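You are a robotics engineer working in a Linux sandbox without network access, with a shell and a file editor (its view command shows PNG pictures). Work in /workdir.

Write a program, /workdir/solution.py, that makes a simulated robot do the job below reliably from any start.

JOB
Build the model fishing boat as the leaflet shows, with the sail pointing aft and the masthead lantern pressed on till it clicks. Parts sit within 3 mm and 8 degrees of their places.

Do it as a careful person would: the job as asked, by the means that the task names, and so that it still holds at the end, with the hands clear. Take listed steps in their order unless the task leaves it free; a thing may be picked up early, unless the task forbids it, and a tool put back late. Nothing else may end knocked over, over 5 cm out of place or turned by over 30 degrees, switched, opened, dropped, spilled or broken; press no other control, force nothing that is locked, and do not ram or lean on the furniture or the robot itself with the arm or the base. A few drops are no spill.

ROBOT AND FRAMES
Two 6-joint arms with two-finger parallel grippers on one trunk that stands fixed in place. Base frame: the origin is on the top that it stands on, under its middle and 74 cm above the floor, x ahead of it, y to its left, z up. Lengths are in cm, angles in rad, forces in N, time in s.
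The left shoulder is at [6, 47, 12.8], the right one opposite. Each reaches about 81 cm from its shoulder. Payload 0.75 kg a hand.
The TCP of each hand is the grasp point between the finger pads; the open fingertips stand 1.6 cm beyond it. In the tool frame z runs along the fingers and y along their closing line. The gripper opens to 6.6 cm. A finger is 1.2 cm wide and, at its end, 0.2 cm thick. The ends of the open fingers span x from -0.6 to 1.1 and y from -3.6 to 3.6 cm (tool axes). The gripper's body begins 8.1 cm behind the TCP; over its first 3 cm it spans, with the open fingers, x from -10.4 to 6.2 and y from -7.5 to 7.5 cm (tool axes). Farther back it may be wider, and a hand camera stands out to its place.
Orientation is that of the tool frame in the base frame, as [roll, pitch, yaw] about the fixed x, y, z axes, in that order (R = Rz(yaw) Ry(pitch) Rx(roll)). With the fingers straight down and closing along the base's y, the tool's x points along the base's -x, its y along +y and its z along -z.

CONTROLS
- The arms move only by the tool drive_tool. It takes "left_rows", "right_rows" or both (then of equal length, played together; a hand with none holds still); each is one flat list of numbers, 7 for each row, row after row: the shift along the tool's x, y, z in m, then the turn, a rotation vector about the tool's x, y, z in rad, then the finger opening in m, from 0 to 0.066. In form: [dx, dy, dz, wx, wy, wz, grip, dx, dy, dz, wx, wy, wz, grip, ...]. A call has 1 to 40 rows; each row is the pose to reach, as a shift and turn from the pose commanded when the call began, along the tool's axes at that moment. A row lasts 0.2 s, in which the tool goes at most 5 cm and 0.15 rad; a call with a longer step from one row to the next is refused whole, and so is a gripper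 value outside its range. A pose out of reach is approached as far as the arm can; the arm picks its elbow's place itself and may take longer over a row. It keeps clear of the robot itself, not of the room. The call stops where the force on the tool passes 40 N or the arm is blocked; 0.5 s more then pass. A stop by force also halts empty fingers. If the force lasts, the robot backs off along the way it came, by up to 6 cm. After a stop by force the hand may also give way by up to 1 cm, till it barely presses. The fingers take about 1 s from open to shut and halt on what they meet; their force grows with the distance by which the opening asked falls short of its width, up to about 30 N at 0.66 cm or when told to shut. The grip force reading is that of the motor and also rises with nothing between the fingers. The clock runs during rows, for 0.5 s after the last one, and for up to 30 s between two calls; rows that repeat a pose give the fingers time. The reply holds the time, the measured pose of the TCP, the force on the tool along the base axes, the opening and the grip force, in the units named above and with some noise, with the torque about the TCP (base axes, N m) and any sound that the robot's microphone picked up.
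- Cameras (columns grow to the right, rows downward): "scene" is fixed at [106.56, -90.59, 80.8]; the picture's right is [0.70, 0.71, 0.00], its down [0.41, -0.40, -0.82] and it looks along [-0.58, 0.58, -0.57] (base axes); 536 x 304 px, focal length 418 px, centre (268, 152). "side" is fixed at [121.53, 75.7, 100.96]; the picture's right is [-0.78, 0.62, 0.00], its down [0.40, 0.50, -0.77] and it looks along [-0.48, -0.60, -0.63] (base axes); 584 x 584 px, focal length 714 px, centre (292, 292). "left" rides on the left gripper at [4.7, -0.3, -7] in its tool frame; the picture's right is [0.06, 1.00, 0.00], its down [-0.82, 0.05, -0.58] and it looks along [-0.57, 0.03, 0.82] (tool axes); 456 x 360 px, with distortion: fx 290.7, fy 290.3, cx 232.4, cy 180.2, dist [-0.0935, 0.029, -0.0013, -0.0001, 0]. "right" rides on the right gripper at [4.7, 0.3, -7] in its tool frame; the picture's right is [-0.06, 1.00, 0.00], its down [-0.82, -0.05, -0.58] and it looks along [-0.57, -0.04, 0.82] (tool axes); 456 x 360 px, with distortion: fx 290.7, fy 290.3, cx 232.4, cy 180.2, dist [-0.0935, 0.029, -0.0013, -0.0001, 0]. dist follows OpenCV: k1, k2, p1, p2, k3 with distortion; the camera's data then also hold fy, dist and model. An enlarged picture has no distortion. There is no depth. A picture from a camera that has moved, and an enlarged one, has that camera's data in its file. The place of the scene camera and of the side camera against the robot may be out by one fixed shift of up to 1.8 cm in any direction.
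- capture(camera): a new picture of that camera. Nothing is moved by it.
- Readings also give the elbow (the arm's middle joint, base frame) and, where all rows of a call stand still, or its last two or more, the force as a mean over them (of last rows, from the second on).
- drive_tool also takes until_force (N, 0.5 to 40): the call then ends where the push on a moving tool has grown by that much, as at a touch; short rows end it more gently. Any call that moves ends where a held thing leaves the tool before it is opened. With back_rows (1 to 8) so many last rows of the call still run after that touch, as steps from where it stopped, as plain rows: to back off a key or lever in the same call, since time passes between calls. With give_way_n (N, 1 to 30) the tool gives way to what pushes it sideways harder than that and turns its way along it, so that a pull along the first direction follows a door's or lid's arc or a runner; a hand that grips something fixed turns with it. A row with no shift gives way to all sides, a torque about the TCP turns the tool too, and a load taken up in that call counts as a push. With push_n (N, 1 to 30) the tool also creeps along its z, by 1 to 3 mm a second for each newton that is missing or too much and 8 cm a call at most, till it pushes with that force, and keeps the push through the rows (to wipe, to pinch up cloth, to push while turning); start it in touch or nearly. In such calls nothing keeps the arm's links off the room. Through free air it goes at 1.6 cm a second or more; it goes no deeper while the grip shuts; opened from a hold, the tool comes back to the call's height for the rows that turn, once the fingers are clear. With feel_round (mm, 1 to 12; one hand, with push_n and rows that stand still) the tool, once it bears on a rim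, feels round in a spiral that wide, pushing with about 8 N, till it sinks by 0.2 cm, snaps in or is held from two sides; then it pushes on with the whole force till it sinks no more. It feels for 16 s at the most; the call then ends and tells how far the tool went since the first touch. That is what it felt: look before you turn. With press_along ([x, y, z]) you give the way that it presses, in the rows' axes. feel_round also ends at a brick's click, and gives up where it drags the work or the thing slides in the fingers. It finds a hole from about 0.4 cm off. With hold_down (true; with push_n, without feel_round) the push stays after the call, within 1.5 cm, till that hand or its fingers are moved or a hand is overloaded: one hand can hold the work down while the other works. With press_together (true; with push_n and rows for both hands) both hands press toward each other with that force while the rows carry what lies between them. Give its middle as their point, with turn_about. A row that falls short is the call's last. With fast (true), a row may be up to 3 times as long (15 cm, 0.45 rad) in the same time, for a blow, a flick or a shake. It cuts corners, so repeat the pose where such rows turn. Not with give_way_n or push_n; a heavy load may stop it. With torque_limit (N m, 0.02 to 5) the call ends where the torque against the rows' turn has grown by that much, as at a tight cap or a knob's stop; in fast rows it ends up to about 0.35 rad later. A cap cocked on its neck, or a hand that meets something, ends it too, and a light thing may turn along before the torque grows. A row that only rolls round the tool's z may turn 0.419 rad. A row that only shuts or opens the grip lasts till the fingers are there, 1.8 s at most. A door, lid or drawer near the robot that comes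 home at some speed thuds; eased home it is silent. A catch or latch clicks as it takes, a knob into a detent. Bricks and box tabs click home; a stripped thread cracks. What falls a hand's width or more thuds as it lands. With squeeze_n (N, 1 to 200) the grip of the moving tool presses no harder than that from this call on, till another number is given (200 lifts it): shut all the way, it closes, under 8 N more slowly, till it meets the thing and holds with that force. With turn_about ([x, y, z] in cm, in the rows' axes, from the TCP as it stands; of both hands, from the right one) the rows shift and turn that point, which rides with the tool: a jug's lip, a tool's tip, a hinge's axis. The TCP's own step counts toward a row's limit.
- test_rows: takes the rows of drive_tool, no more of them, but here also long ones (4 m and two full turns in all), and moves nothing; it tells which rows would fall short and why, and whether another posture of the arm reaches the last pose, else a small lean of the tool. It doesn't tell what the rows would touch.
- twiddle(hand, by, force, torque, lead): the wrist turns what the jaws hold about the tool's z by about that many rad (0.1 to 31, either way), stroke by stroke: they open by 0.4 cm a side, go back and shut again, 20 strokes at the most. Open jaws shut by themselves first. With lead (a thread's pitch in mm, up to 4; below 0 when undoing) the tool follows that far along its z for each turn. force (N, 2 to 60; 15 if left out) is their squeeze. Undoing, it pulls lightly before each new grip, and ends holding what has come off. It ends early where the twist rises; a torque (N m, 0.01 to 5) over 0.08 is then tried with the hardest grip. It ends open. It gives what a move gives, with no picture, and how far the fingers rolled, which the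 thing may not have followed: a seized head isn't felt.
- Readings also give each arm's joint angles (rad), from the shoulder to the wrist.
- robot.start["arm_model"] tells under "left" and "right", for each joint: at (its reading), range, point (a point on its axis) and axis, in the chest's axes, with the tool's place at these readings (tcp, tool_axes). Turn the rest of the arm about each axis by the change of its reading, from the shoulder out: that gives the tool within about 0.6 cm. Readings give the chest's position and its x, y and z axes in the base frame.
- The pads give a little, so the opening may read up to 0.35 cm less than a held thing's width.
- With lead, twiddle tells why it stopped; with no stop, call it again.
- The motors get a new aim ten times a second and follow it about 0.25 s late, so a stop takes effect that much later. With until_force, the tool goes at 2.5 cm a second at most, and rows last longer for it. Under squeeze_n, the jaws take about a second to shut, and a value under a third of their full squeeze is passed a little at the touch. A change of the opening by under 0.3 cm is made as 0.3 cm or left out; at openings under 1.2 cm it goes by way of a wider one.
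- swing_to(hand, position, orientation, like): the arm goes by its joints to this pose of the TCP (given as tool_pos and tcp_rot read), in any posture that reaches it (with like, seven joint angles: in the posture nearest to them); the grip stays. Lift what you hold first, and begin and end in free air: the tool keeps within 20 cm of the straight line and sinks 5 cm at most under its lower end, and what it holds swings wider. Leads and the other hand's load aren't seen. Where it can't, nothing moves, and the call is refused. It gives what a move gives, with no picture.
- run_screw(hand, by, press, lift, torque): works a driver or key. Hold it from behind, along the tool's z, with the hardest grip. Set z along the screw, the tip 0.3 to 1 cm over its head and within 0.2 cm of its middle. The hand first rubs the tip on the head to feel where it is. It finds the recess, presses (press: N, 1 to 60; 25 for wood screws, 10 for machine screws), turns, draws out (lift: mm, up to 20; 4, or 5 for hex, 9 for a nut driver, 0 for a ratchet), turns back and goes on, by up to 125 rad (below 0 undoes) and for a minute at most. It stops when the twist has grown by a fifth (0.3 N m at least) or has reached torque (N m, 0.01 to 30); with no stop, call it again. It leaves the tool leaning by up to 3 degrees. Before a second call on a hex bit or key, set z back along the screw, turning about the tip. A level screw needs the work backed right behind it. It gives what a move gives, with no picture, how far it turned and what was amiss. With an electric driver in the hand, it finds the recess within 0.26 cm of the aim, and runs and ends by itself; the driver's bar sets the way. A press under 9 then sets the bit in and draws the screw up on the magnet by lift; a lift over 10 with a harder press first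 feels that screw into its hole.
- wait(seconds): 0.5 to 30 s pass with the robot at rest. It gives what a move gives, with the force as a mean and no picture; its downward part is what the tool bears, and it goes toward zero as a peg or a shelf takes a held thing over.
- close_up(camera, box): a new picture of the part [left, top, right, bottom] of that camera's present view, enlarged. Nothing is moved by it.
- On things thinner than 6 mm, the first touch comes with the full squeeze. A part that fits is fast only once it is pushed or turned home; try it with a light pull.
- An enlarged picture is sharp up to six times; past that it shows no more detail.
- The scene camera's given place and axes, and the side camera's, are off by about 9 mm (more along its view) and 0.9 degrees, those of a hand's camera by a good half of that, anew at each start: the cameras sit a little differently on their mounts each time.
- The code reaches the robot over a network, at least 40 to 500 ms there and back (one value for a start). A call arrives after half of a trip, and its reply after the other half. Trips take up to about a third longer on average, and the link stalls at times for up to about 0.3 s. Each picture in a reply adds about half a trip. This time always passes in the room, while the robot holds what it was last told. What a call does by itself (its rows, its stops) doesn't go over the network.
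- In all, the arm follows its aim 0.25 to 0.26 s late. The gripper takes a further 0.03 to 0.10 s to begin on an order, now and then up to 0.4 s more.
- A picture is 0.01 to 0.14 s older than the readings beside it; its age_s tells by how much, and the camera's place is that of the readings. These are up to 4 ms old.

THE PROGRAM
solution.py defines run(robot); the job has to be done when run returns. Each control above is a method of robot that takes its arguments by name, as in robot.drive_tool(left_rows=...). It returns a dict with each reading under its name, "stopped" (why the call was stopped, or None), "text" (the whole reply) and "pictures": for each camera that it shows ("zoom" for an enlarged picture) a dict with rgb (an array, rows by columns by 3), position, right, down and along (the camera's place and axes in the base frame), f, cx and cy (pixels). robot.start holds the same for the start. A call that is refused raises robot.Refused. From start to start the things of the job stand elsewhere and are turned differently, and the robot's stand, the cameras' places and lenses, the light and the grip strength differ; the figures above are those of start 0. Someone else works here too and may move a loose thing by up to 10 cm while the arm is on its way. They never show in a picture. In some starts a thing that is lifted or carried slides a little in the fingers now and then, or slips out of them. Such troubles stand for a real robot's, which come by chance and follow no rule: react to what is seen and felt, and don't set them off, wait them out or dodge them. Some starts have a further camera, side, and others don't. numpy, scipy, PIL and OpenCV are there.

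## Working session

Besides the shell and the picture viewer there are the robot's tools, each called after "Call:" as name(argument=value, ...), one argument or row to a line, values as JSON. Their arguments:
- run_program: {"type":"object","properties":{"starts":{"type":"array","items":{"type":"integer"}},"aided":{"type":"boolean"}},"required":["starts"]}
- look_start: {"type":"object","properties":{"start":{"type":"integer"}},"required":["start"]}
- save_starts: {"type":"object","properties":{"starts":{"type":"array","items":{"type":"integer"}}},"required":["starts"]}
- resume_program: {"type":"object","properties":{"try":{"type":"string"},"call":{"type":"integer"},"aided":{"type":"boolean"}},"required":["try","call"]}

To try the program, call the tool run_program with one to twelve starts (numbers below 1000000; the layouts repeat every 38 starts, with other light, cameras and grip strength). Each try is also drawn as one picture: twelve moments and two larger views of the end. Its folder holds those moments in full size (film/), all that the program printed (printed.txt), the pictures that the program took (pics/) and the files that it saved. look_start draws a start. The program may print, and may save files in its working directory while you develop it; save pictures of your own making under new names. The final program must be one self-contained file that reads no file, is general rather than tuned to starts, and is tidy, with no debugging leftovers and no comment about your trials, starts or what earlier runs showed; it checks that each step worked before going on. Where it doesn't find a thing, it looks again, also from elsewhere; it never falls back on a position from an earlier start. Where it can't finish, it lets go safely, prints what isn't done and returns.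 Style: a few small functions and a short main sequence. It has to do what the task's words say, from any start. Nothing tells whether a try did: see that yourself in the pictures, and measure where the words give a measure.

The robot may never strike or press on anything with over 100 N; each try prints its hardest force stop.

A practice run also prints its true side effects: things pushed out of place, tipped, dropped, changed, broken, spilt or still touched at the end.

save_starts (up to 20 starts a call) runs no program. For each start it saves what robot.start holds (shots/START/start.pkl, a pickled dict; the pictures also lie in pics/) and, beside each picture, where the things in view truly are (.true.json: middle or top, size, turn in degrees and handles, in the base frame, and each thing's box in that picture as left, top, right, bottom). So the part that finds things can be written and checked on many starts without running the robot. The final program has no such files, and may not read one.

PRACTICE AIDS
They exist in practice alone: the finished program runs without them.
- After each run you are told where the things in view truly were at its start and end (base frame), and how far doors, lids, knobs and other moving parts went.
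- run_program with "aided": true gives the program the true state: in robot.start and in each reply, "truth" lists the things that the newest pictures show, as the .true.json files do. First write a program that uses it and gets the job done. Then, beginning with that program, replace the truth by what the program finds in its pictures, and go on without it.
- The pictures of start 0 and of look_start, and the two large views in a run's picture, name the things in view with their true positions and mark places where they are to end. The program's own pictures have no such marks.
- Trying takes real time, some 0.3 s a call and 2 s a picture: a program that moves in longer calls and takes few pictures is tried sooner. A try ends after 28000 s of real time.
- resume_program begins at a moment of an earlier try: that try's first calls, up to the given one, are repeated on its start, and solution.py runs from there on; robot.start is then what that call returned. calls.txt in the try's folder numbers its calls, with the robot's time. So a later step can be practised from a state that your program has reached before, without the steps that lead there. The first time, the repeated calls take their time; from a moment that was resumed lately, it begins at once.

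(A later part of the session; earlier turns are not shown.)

View /workdir/tmp/a.png

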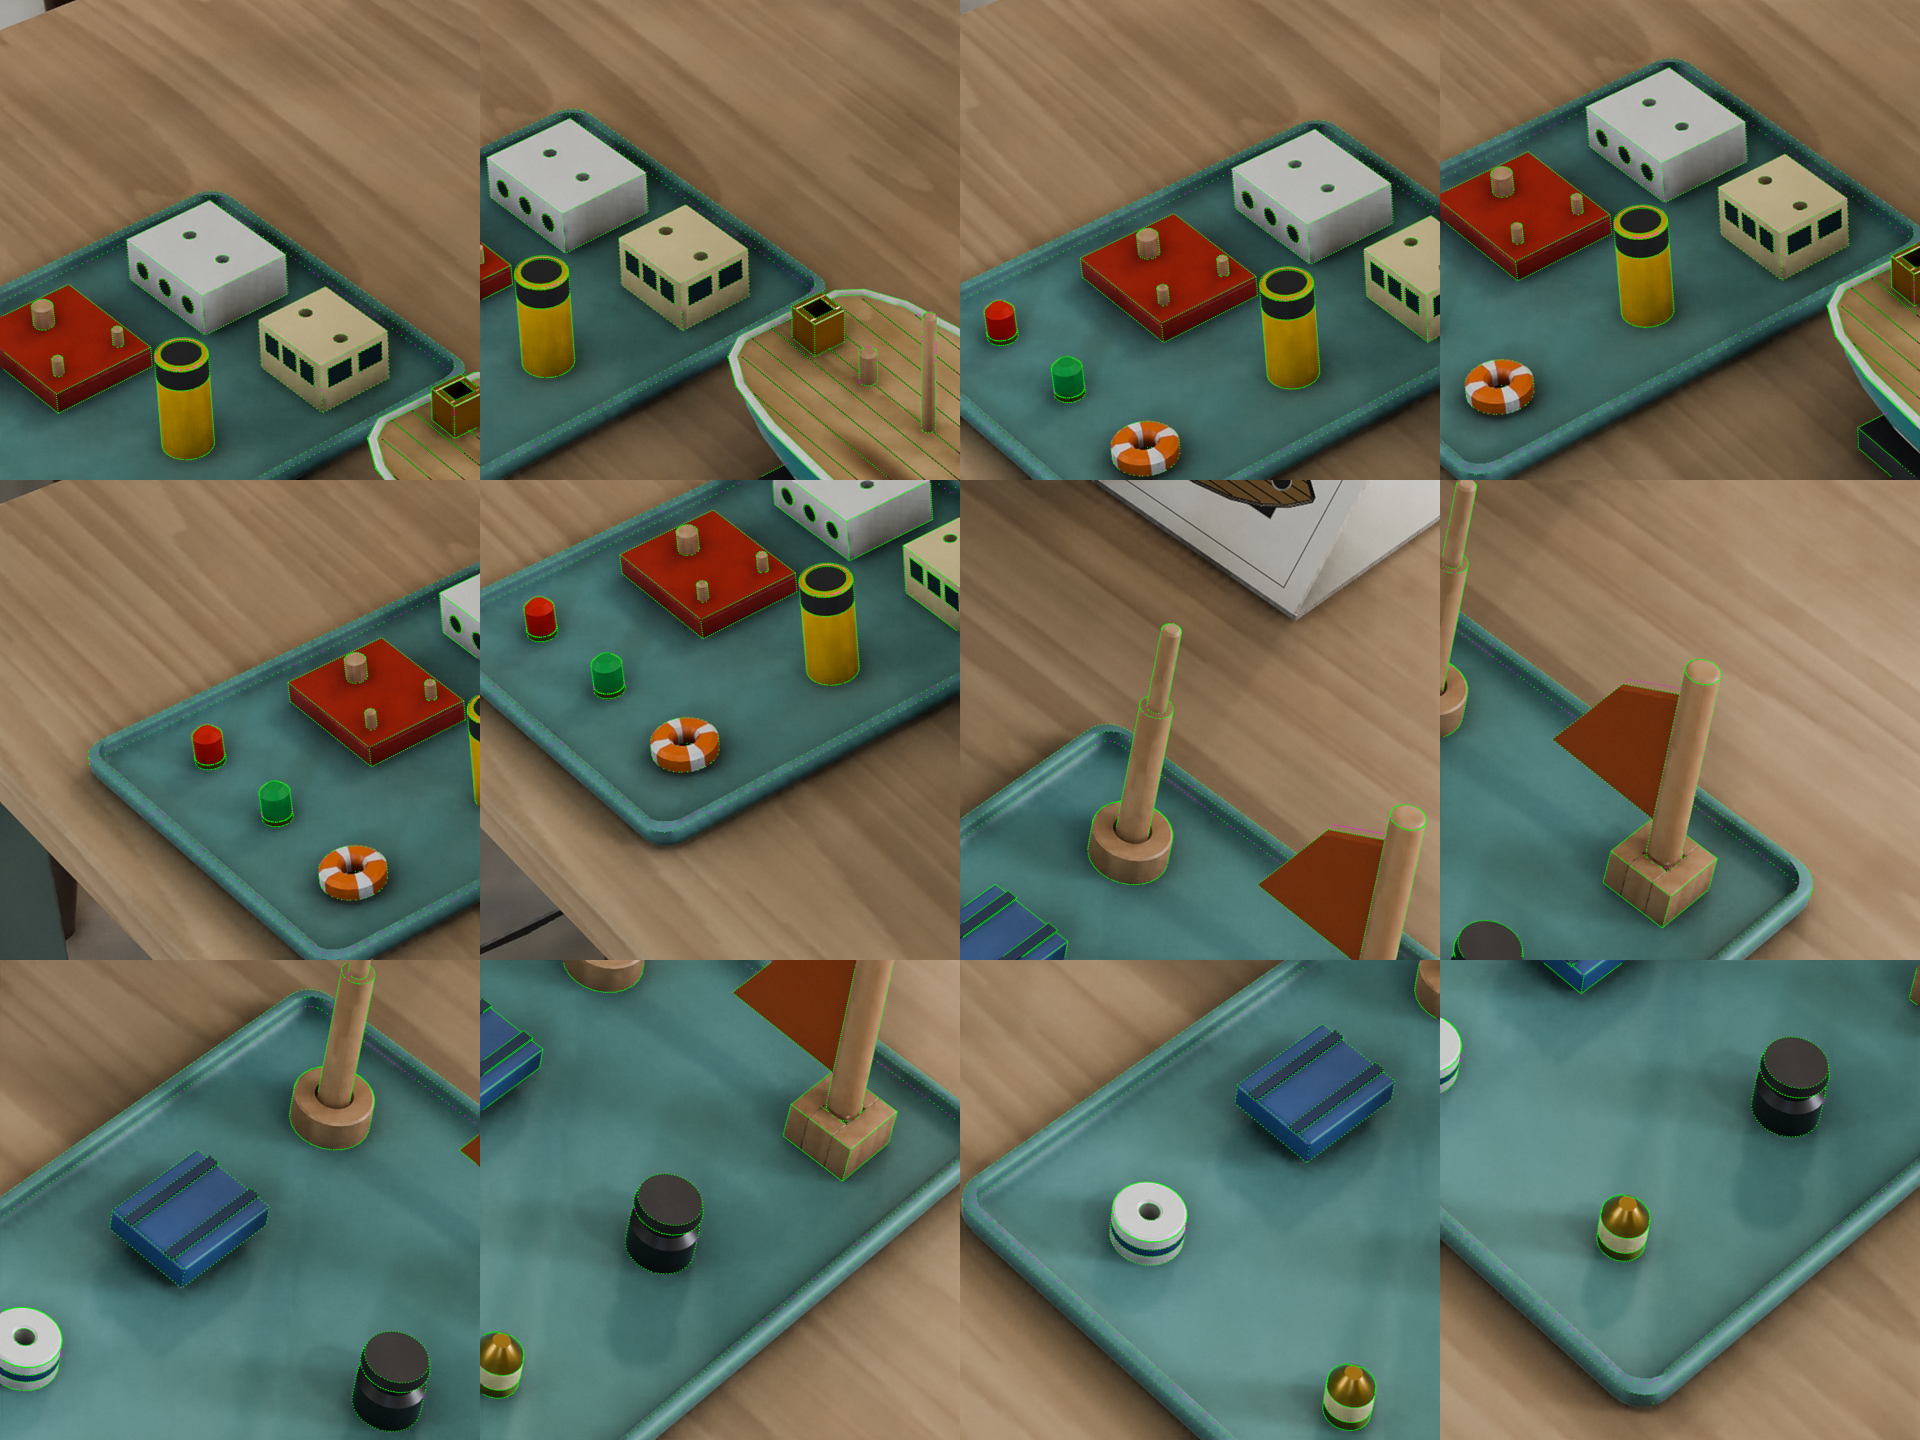

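```bash
cd /workdir && ls -la . dev src tmp runs | head -100 && cat src/*.py
```

```text
.:
total 48
drwxr-xr-x  9 agent agent 4096 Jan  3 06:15 .
drwxr-xr-x 22 root  root  4096 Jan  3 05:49 ..
drwxr-xr-x  2 agent agent 4096 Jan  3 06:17 dev
drwxr-xr-x  2 agent agent 4096 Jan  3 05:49 pics
drwxr-xr-x  8 agent agent 4096 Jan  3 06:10 runs
drwxr-xr-x 40 agent agent 4096 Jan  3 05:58 shots
-rw-r--r--  1 agent agent 7093 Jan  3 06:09 solution.py
drwxr-xr-x  2 agent agent 4096 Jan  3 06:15 src
drwxr-xr-x  3 agent agent 4096 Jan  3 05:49 start0
drwxr-xr-x  2 agent agent 4096 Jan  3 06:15 tmp

dev:
total 60
drwxr-xr-x 2 agent agent 4096 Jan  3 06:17 .
drwxr-xr-x 9 agent agent 4096 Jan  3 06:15 ..
-rw-r--r-- 1 agent agent 4578 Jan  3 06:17 P.json
-rw-r--r-- 1 agent agent 2052 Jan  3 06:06 base0.py
-rw-r--r-- 1 agent agent 2661 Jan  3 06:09 base1.py
-rw-r--r-- 1 agent agent 2677 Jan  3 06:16 bundle.py
-rw-r--r-- 1 agent agent 1499 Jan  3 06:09 kin.py
-rw-r--r-- 1 agent agent  438 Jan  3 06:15 load.py
-rw-r--r-- 1 agent agent 8747 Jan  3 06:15 pmodels.py
-rw-r--r-- 1 agent agent  669 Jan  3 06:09 sheet.py
-rw-r--r-- 1 agent agent 2147 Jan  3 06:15 t1.py
-rw-r--r-- 1 agent agent 1060 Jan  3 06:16 t2.py

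runs:
total 32
drwxr-xr-x 8 agent agent 4096 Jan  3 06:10 .
drwxr-xr-x 9 agent agent 4096 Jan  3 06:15 ..
drwxr-xr-x 4 agent agent 4096 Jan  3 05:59 003_start0
drwxr-xr-x 4 agent agent 4096 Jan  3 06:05 004_start18
drwxr-xr-x 4 agent agent 4096 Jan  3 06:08 005_start0
drwxr-xr-x 4 agent agent 4096 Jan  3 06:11 006_start0
drwxr-xr-x 4 agent agent 4096 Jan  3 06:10 006_start13
drwxr-xr-x 4 agent agent 4096 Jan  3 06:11 006_start7

src:
total 32
drwxr-xr-x 2 agent agent  4096 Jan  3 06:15 .
drwxr-xr-x 9 agent agent  4096 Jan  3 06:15 ..
-rw-r--r-- 1 agent agent  1195 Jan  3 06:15 a_head.py
-rw-r--r-- 1 agent agent  4245 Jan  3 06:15 b_shape.py
-rw-r--r-- 1 agent agent 10800 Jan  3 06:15 d_fit.py

tmp:
total 21912
drwxr-xr-x 2 agent agent    4096 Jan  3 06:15 .
drwxr-xr-x 9 agent agent    4096 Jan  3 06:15 ..
-rw-r--r-- 1 agent agent 3277757 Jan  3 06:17 a.png
-rw-r--r-- 1 agent agent 6241329 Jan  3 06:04 all_scene.png
-rw-r--r-- 1 agent agent 4483232 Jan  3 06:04 all_side.png
-rw-r--r-- 1 agent agent 3415345 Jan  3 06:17 b.png
-rw-r--r-- 1 agent agent 4993033 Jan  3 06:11 c.png
-rw-r--r-- 1 agent agent    4973 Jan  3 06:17 cams.pkl
"""Builds the model fishing boat.

Every part is found by fitting a solid model of it to the edges in camera pictures. The same fit,
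over several cameras at once, measures a held part against its seat while the arm lines it up.
Lengths are in cm; poses are 4 x 4 matrices in the base frame unless stated otherwise.
"""
import itertools

import cv2
import numpy as np
from scipy.ndimage import gaussian_filter1d
from scipy.spatial.transform import Rotation

inv, norm = np.linalg.inv, np.linalg.norm


# ---------------------------------------------------------------- poses

def pose(shift=(0, 0, 0), turn=(0, 0, 0)):
    T = np.eye(4)
    T[:3, :3] = cv2.Rodrigues(np.array(turn, float))[0]
    T[:3, 3] = shift
    return T


def at(x=0.0, y=0.0, z=0.0, yaw=0.0):
    return pose((x, y, z), (0, 0, np.radians(yaw)))


def turn_of(T):
    return Rotation.from_matrix(T[:3, :3]).as_rotvec()


def yaw_of(T):
    return np.degrees(np.arctan2(T[1, 0], T[0, 0]))


def tilt_of(T):
    return np.degrees(np.arccos(np.clip(T[2, 2], -1, 1)))


def apply(T, points):
    return np.asarray(points, float) @ T[:3, :3].T + T[:3, 3]


def unit(v):
    return v / (norm(v, axis=-1, keepdims=True) + 1e-12)


# ---------------------------------------------------------------- solid models

SIDES = 24


def loft(lower, upper, colour, outlined=True):
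    """A convex solid between two rings of corners that run anticlockwise."""
    return [(np.array(lower, float), np.array(upper, float), colour, outlined)]


def ring(outline, z):
    return [(x, y, z) for x, y in outline]


def block(length, width, z0, z1, colour, x=0.0, y=0.0, outlined=True):
    corners = [(x + i * length / 2, y + j * width / 2) for i, j in ((1, 1), (-1, 1), (-1, -1), (1, -1))]
    return loft(ring(corners, z0), ring(corners, z1), colour, outlined)


def lathe(profile, colour, x=0.0, y=0.0):
    """A turned solid from its (radius, height) profile."""
    angles = np.arange(SIDES) * 2 * np.pi / SIDES
    rings = [ring(zip(x + r * np.cos(angles), y + r * np.sin(angles)), z) for r, z in profile]
    return [solid for pair in zip(rings, rings[1:]) for solid in loft(*pair, colour)]


def rod(radius, z0, z1, colour, x=0.0, y=0.0, bevel=0.0):
    top = [(radius, z1 - bevel), (radius - bevel, z1)] if bevel else [(radius, z1)]
    return lathe([(radius, z0)] + top, colour, x, y)


def moved(solids, T):
    return [(apply(T, lower), apply(T, upper), *rest) for lower, upper, *rest in solids]


class Shape:
    """Convex solids and thin dark lines, prepared for ray casting and for tracing their edges."""

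    def __init__(self, solids, lines=()):
        self.planes = np.tile([0.0, 0, 0, 1], (len(solids), SIDES + 2, 1))
        self.colours = np.array([solid[2] for solid in solids], float)
        corners = [np.vstack(solid[:2]) for solid in solids]
        self.corners = np.vstack(corners)
        self.centres = np.array([c.mean(0) for c in corners])
        self.radii = np.array([norm(c - c.mean(0), axis=1).max() for c in corners])
        edges = [(a, b, (0, 0, 1), (0, 0, 1), (1, 1, 0)) for a, b in lines]
        for k, (lower, upper, _, outlined) in enumerate(solids):
            next_lower, next_upper = np.roll(lower, -1, 0), np.roll(upper, -1, 0)
            sides = unit(np.cross(next_upper - lower, upper - next_lower))
            caps = -unit(np.cross(lower, next_lower).sum(0)), unit(np.cross(upper, next_upper).sum(0))
            normals = np.vstack([sides, *caps])
            self.planes[k, :len(normals)] = np.c_[normals, (corners[k] @ normals.T).max(0)]
            for i in range(len(sides) if outlined else 0):
                for a, b, other in ((lower[i], next_lower[i], caps[0]), (upper[i], next_upper[i], caps[1]),
                                    (lower[i], upper[i], sides[i - 1])):
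                    edges.append((a, b, sides[i], other, (sides[i] @ other < 0.8, 0, 0)))
        self.starts, self.ends, self.faces_a, self.faces_b, flags = np.array(edges, float).reshape(-1, 5, 3).swapaxes(0, 1)
        self.sharp, self.is_line = flags[:, 0] > 0, flags[:, 1] > 0

    def cast(self, origin, rays):
        """Distance, colour and surface normal where each ray first meets the shape."""
        towards = self.centres - origin
        ray, solid = np.nonzero((towards ** 2).sum(1) - (rays @ towards.T) ** 2 < self.radii ** 2)
        planes = self.planes[solid]
        slope = (planes[:, :, :3] @ rays[ray][:, :, None])[:, :, 0] + 1e-12
        reach = (self.planes[:, :, 3] - self.planes[:, :, :3] @ origin)[solid] / slope
        entries = np.where(slope < 0, reach, -np.inf)
        entry = entries.max(1)
        hits = np.flatnonzero((entry > 0) & (entry < np.where(slope > 0, reach, np.inf).min(1)))
        hits = hits[np.argsort(-entry[hits])]
        found = np.tile([1e3, -1, -1, -1, 0, 0, 0], (len(rays), 1))
        found[ray[hits]] = np.c_[entry[hits], self.colours[solid[hits]], planes[hits, entries[hits].argmax(1), :3]]
        return found


class Node:
    """A body or camera: its pose on its parent and how far (cm, rad; own axes) a fit may move it."""

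    def __init__(self, local, shape=None, parent=None, slack=None):
        self.local, self.shape, self.parent, self.slack = local, shape, parent, slack

    @property
    def pose(self):
        return self.parent.pose @ self.local if self.parent else self.local

    def chain(self):
        return [self] + (self.parent.chain() if self.parent else [])


# ---------------------------------------------------------------- fitting models to pictures

def camera_pose(picture):
    T = pose(picture["position"])
    T[:3, :3] = Rotation.from_matrix(np.array([picture[k] for k in ("right", "down", "along")]).T).as_matrix()
    return T


class View:
    """A picture and the camera node that took it."""

    def __init__(self, picture, camera):
        self.camera = camera
        self.rgb = picture["rgb"].astype(np.float32)
        self.size = np.array(self.rgb.shape[1::-1])
        self.focal = np.array([picture["f"], picture.get("fy", picture["f"])])
        self.centre = np.array([picture["cx"], picture["cy"]]) - 0.5
        self.lens = np.array(picture.get("dist", np.zeros(5)))

    def project(self, points):
        p = apply(inv(self.camera.pose), points)
        x, y = p[..., 0] / np.maximum(p[..., 2], 0.3), p[..., 1] / np.maximum(p[..., 2], 0.3)
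        k1, k2, p1, p2, k3 = self.lens
        r2 = np.minimum(x * x + y * y, 1.5)
        radial = 1 + r2 * (k1 + r2 * (k2 + r2 * k3))
        bent = (x * radial + 2 * p1 * x * y + p2 * (r2 + 2 * x * x), y * radial + p1 * (r2 + 2 * y * y) + 2 * p2 * x * y)
        return np.stack(bent, -1) * self.focal + self.centre

    def shows(self, pixels, border=3):
        return ((pixels > border) & (pixels < self.size - 1 - border)).all(-1)

    def colours(self, pixels):
        return cv2.remap(self.rgb, pixels.astype(np.float32), None, cv2.INTER_LINEAR, borderMode=cv2.BORDER_REPLICATE)


def tone(rgb):
    """Log brightness, scaled down, and two log hue ratios: differences of these hardly depend on the light."""
    return np.log(np.asarray(rgb, np.float32) + 20) @ np.float32([[0.2, 0.7, 0.4], [0.2, -0.7, 0.4], [0.2, 0, -0.8]])


def cast(bodies, origin, targets):
    """Distance, colour and normal of what is seen from origin in the direction of each target."""
    rays = unit(targets - origin)
    seen = [b.shape.cast(apply(inv(b.pose), origin), rays @ b.pose[:3, :3]) for b in bodies]
    return np.array(seen)[np.argmin([s[:, 0] for s in seen], 0), np.arange(len(rays))]


class Outline:
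    """Points along the edges of one body that a view should show, given all bodies around."""

    def __init__(self, view, body, bodies, count=500):
        self.view, self.body = view, body
        shape, T, eye = body.shape, body.pose, view.camera.pose[:3, 3]
        to_eye = apply(inv(T), eye) - shape.starts
        front_a, front_b = (to_eye * shape.faces_a).sum(1) > 0, (to_eye * shape.faces_b).sum(1) > 0
        edges = np.flatnonzero((front_a != front_b) | (front_a & shape.sharp))
        spans = shape.ends - shape.starts
        steps = np.linspace(0, 1, 9)
        pixels = view.project(apply(T, shape.starts[edges, None] + steps[:, None] * spans[edges, None]))
        lengths = norm(np.diff(np.clip(pixels, 0, view.size), axis=1), axis=2)
        lengths *= view.shows(pixels[:, 1:]) | view.shows(pixels[:, :-1])
        marks = np.arange(0.5, lengths.sum(), max(2.0, lengths.sum() / count))
        place = np.interp(marks, np.r_[0, np.cumsum(lengths + 1e-9)], np.arange(lengths.size + 1) / 8)
        edge, share = edges[place.astype(int)], place % 1
        points, along = shape.starts[edge] + share[:, None] * spans[edge], unit(spans[edge])
        world = apply(T, points)
        distance = norm(world - eye, axis=1)
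        across = unit(np.cross(world - eye, along @ T[:3, :3].T)) * (distance / view.focal[0])[:, None]
        on, plus, minus = np.split(cast(bodies, eye, np.vstack([world, world + 0.3 * across, world - 0.3 * across])), 3)
        contrast = norm(plus[:, 1:4] - minus[:, 1:4], axis=1) > 1
        step = abs(plus[:, 0] - minus[:, 0]) > 0.3 + 4 * norm(across, axis=1)
        crease = (plus[:, 4:] * minus[:, 4:]).sum(1) < 0.4
        keep = ((on[:, 0] > distance - 0.05) & (contrast | step | crease | shape.is_line[edge])
                & view.shows(view.project(world)))
        self.points, self.along, self.is_line = points[keep], along[keep], shape.is_line[edge[keep]]
        self.edge, self.share = edge[keep], share[keep]
        change = tone(plus[keep, 1:4]) - tone(minus[keep, 1:4])
        known = (plus[keep, 1] >= 0) & (minus[keep, 1] >= 0) & (norm(change, axis=1) > 0.2)
        self.polarity = unit(change) * known[:, None]
        self.support = np.zeros(len(self.points))

    def pixels(self):
        """Where the points fall in the picture, and the edge normals there."""
        T = self.body.pose
        pixels = self.view.project(apply(T, self.points))
        tangent = unit(self.view.project(apply(T, self.points + 0.01 * self.along)) - pixels)
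        return pixels, tangent[:, ::-1] * (-1, 1)

    def motion(self, nodes):
        """Pixel motion of each point for a small shift and turn of each node."""
        C, world = self.view.camera.pose, apply(self.body.pose, self.points)
        p = apply(inv(C), world)
        gain = (C[:3, :2].T - (p[:, :2] / p[:, 2:])[:, :, None] * C[:3, 2]) * (self.view.focal[0] / p[:, 2])[:, None, None]
        result = np.zeros((len(p), 2, len(nodes), 6))
        for k, node in enumerate(nodes):
            sign = (node in self.body.chain()) - (node in self.view.camera.chain())
            if sign:
                T = node.pose
                result[:, :, k, :3] = sign * gain @ T[:3, :3]
                result[:, :, k, 3:] = sign * np.cross((world - T[:3, 3])[:, None], gain) @ T[:3, :3]
        return result.reshape(len(p), 2, 6 * len(nodes))

    def match(self, spread):
        """Offset along each normal to the likeliest picture edge, the trust in it, and the normals."""
        pixels, normals = self.pixels()
        offsets = np.arange(-np.ceil(3 * spread) - 3, np.ceil(3 * spread) + 3.1, 0.5)
        line = pixels[:, None] + offsets[:, None] * normals[:, None]
        profile = sum(self.view.colours(line + k * normals[:, None, ::-1] * (1, -1)) for k in (-1, 0, 1)) / 3
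        level = gaussian_filter1d(profile.mean(2), 4, axis=1, mode="nearest") + 40
        slope = gaussian_filter1d(profile, 1.5, axis=1, order=1, mode="nearest")
        dip = gaussian_filter1d(profile.mean(2), 2.2, axis=1, order=2, mode="nearest")
        strength = np.where(self.is_line[:, None], 6 * dip, norm(slope, axis=2)) / level
        change = unit(gaussian_filter1d(tone(profile), 2.5, axis=1, order=1, mode="nearest"))
        agreement = np.clip(0.3 + 1.5 * (change * self.polarity[:, None]).sum(2), 0, 1)
        agreement[~self.polarity.any(1)] = 1
        left, mid, right = strength[:, :-2], strength[:, 1:-1], strength[:, 2:]
        where = offsets[1:-1] + 0.25 * np.clip((right - left) / np.maximum(2 * mid - left - right, 1e-9), -1, 1)
        clear = np.clip((mid - 0.006) / 0.03, 0, 1) * ((mid > left) & (mid >= right)) * agreement[:, 1:-1]
        odds = clear * np.sqrt(np.maximum(mid, 0) / (mid * clear).max(1, keepdims=True).clip(1e-6)) * np.exp(-0.5 * (where / spread) ** 2)
        best = np.arange(len(pixels)), odds.argmax(1)
        self.support = odds[best] / (odds.sum(1) + 0.15)
        return where[best], self.support, normals


def fit(outlines, nodes, spreads=(4, 3, 2, 2, 1.4, 1, 1, 0.8, 0.8), priors=None):
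    """Moves the nodes until the outlines lie on the pictures' edges; returns their covariance."""
    priors = priors or [n.local for n in nodes]
    stiffness = np.concatenate([1 / np.maximum(n.slack, 1e-5) ** 2 for n in nodes])
    for spread in spreads:
        drift = [inv(n.local) @ prior for n, prior in zip(nodes, priors)]
        normal = np.diag(stiffness)
        pull = stiffness * np.concatenate([np.r_[d[:3, 3], turn_of(d)] for d in drift])
        for outline in outlines:
            if len(outline.points):
                offset, trust, normals = outline.match(spread)
                rows = (normals[:, None] @ outline.motion(nodes))[:, 0]
                weighted = rows.T * trust / spread ** 2
                normal += weighted @ rows
                pull += weighted @ offset
        for node, step in zip(nodes, np.linalg.solve(normal, pull).reshape(-1, 6)):
            node.local = node.local @ pose(step[:3], step[3:])
    return inv(normal)


def best_shift(outlines, reach, rolls=(0,)):
    """The shift (pixels, up to reach) and roll of one view's outlines that lays them best on its edges.

    Returns the score and each outline's pixel displacements."""
    view, shrink = outlines[0].view, int(np.clip(round(reach / 16), 1, 4))
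    small = cv2.GaussianBlur(cv2.resize(view.rgb, None, fx=1 / shrink, fy=1 / shrink, interpolation=cv2.INTER_AREA), (0, 0), 0.7)
    slopes = np.dstack([cv2.Sobel(tone(small), -1, *order) / 8 for order in ((1, 0), (0, 1))])
    gx, gy = [cv2.Sobel(small, -1, *order) / 8 for order in ((1, 0), (0, 1))]
    energy = (gx * gx + gy * gy).sum(2) + (0.04 * (small.mean(2) + 40)) ** 2
    features = np.dstack([slopes / np.sqrt((slopes ** 2).sum(2, keepdims=True) + 0.04 ** 2),
                          (gx * gx - gy * gy).sum(2) / energy, 2 * (gx * gy).sum(2) / energy])
    r, size = int(reach / shrink), np.array(small.shape[1::-1])
    features = np.pad(features, ((r, r), (r, r), (0, 0)))
    pixels, normals = (np.vstack(part) for part in zip(*(o.pixels() for o in outlines)))
    polarity = np.vstack([o.polarity for o in outlines])
    steps = ~np.concatenate([o.is_line for o in outlines])
    a, b = normals.T[:, :, None]
    weights = np.hstack([a * polarity, b * polarity, 0.5 * (a * a - b * b), a * b]).astype(np.float32)
    best = -np.inf, None
    for roll in rolls:
        rolled = (pixels - pixels.mean(0)) @ at(yaw=roll)[:2, :2].T + pixels.mean(0)
        cells = np.clip((rolled + 0.5) / shrink, 0, size - 1).astype(int)
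        score = np.zeros((2 * r + 1, 2 * r + 1), np.float32)
        for (x, y), weight in zip(cells[steps], weights[steps]):
            score += features[y:y + 2 * r + 1, x:x + 2 * r + 1] @ weight
        _, peak, _, cell = cv2.minMaxLoc(score / max(1, (0.5 + polarity.any(1))[steps].sum()))
        if peak > best[0]:
            best = peak, rolled + (np.array(cell) - r) * shrink - pixels
    return best


def search(outlines, nodes, reach, rolls=(0,)):
    """Moves the nodes roughly into place from a guess that is up to reach pixels out in one view."""
    outlines = [o for o in outlines if len(o.points)]
    if not outlines:
        return 0.0
    score, shifts = best_shift(outlines, reach, rolls)
    rows = np.vstack([o.motion(nodes) for o in outlines]).reshape(shifts.size, -1)
    stiffness = np.concatenate([1 / np.maximum(n.slack, 1e-5) ** 2 for n in nodes])
    steps = np.linalg.solve(np.diag(stiffness) + rows.T @ rows * 10 / len(rows), rows.T @ shifts.ravel() * 10 / len(rows))
    for node, step in zip(nodes, steps.reshape(-1, 6)):
        node.local = node.local @ pose(step[:3], step[3:])
    return score
```

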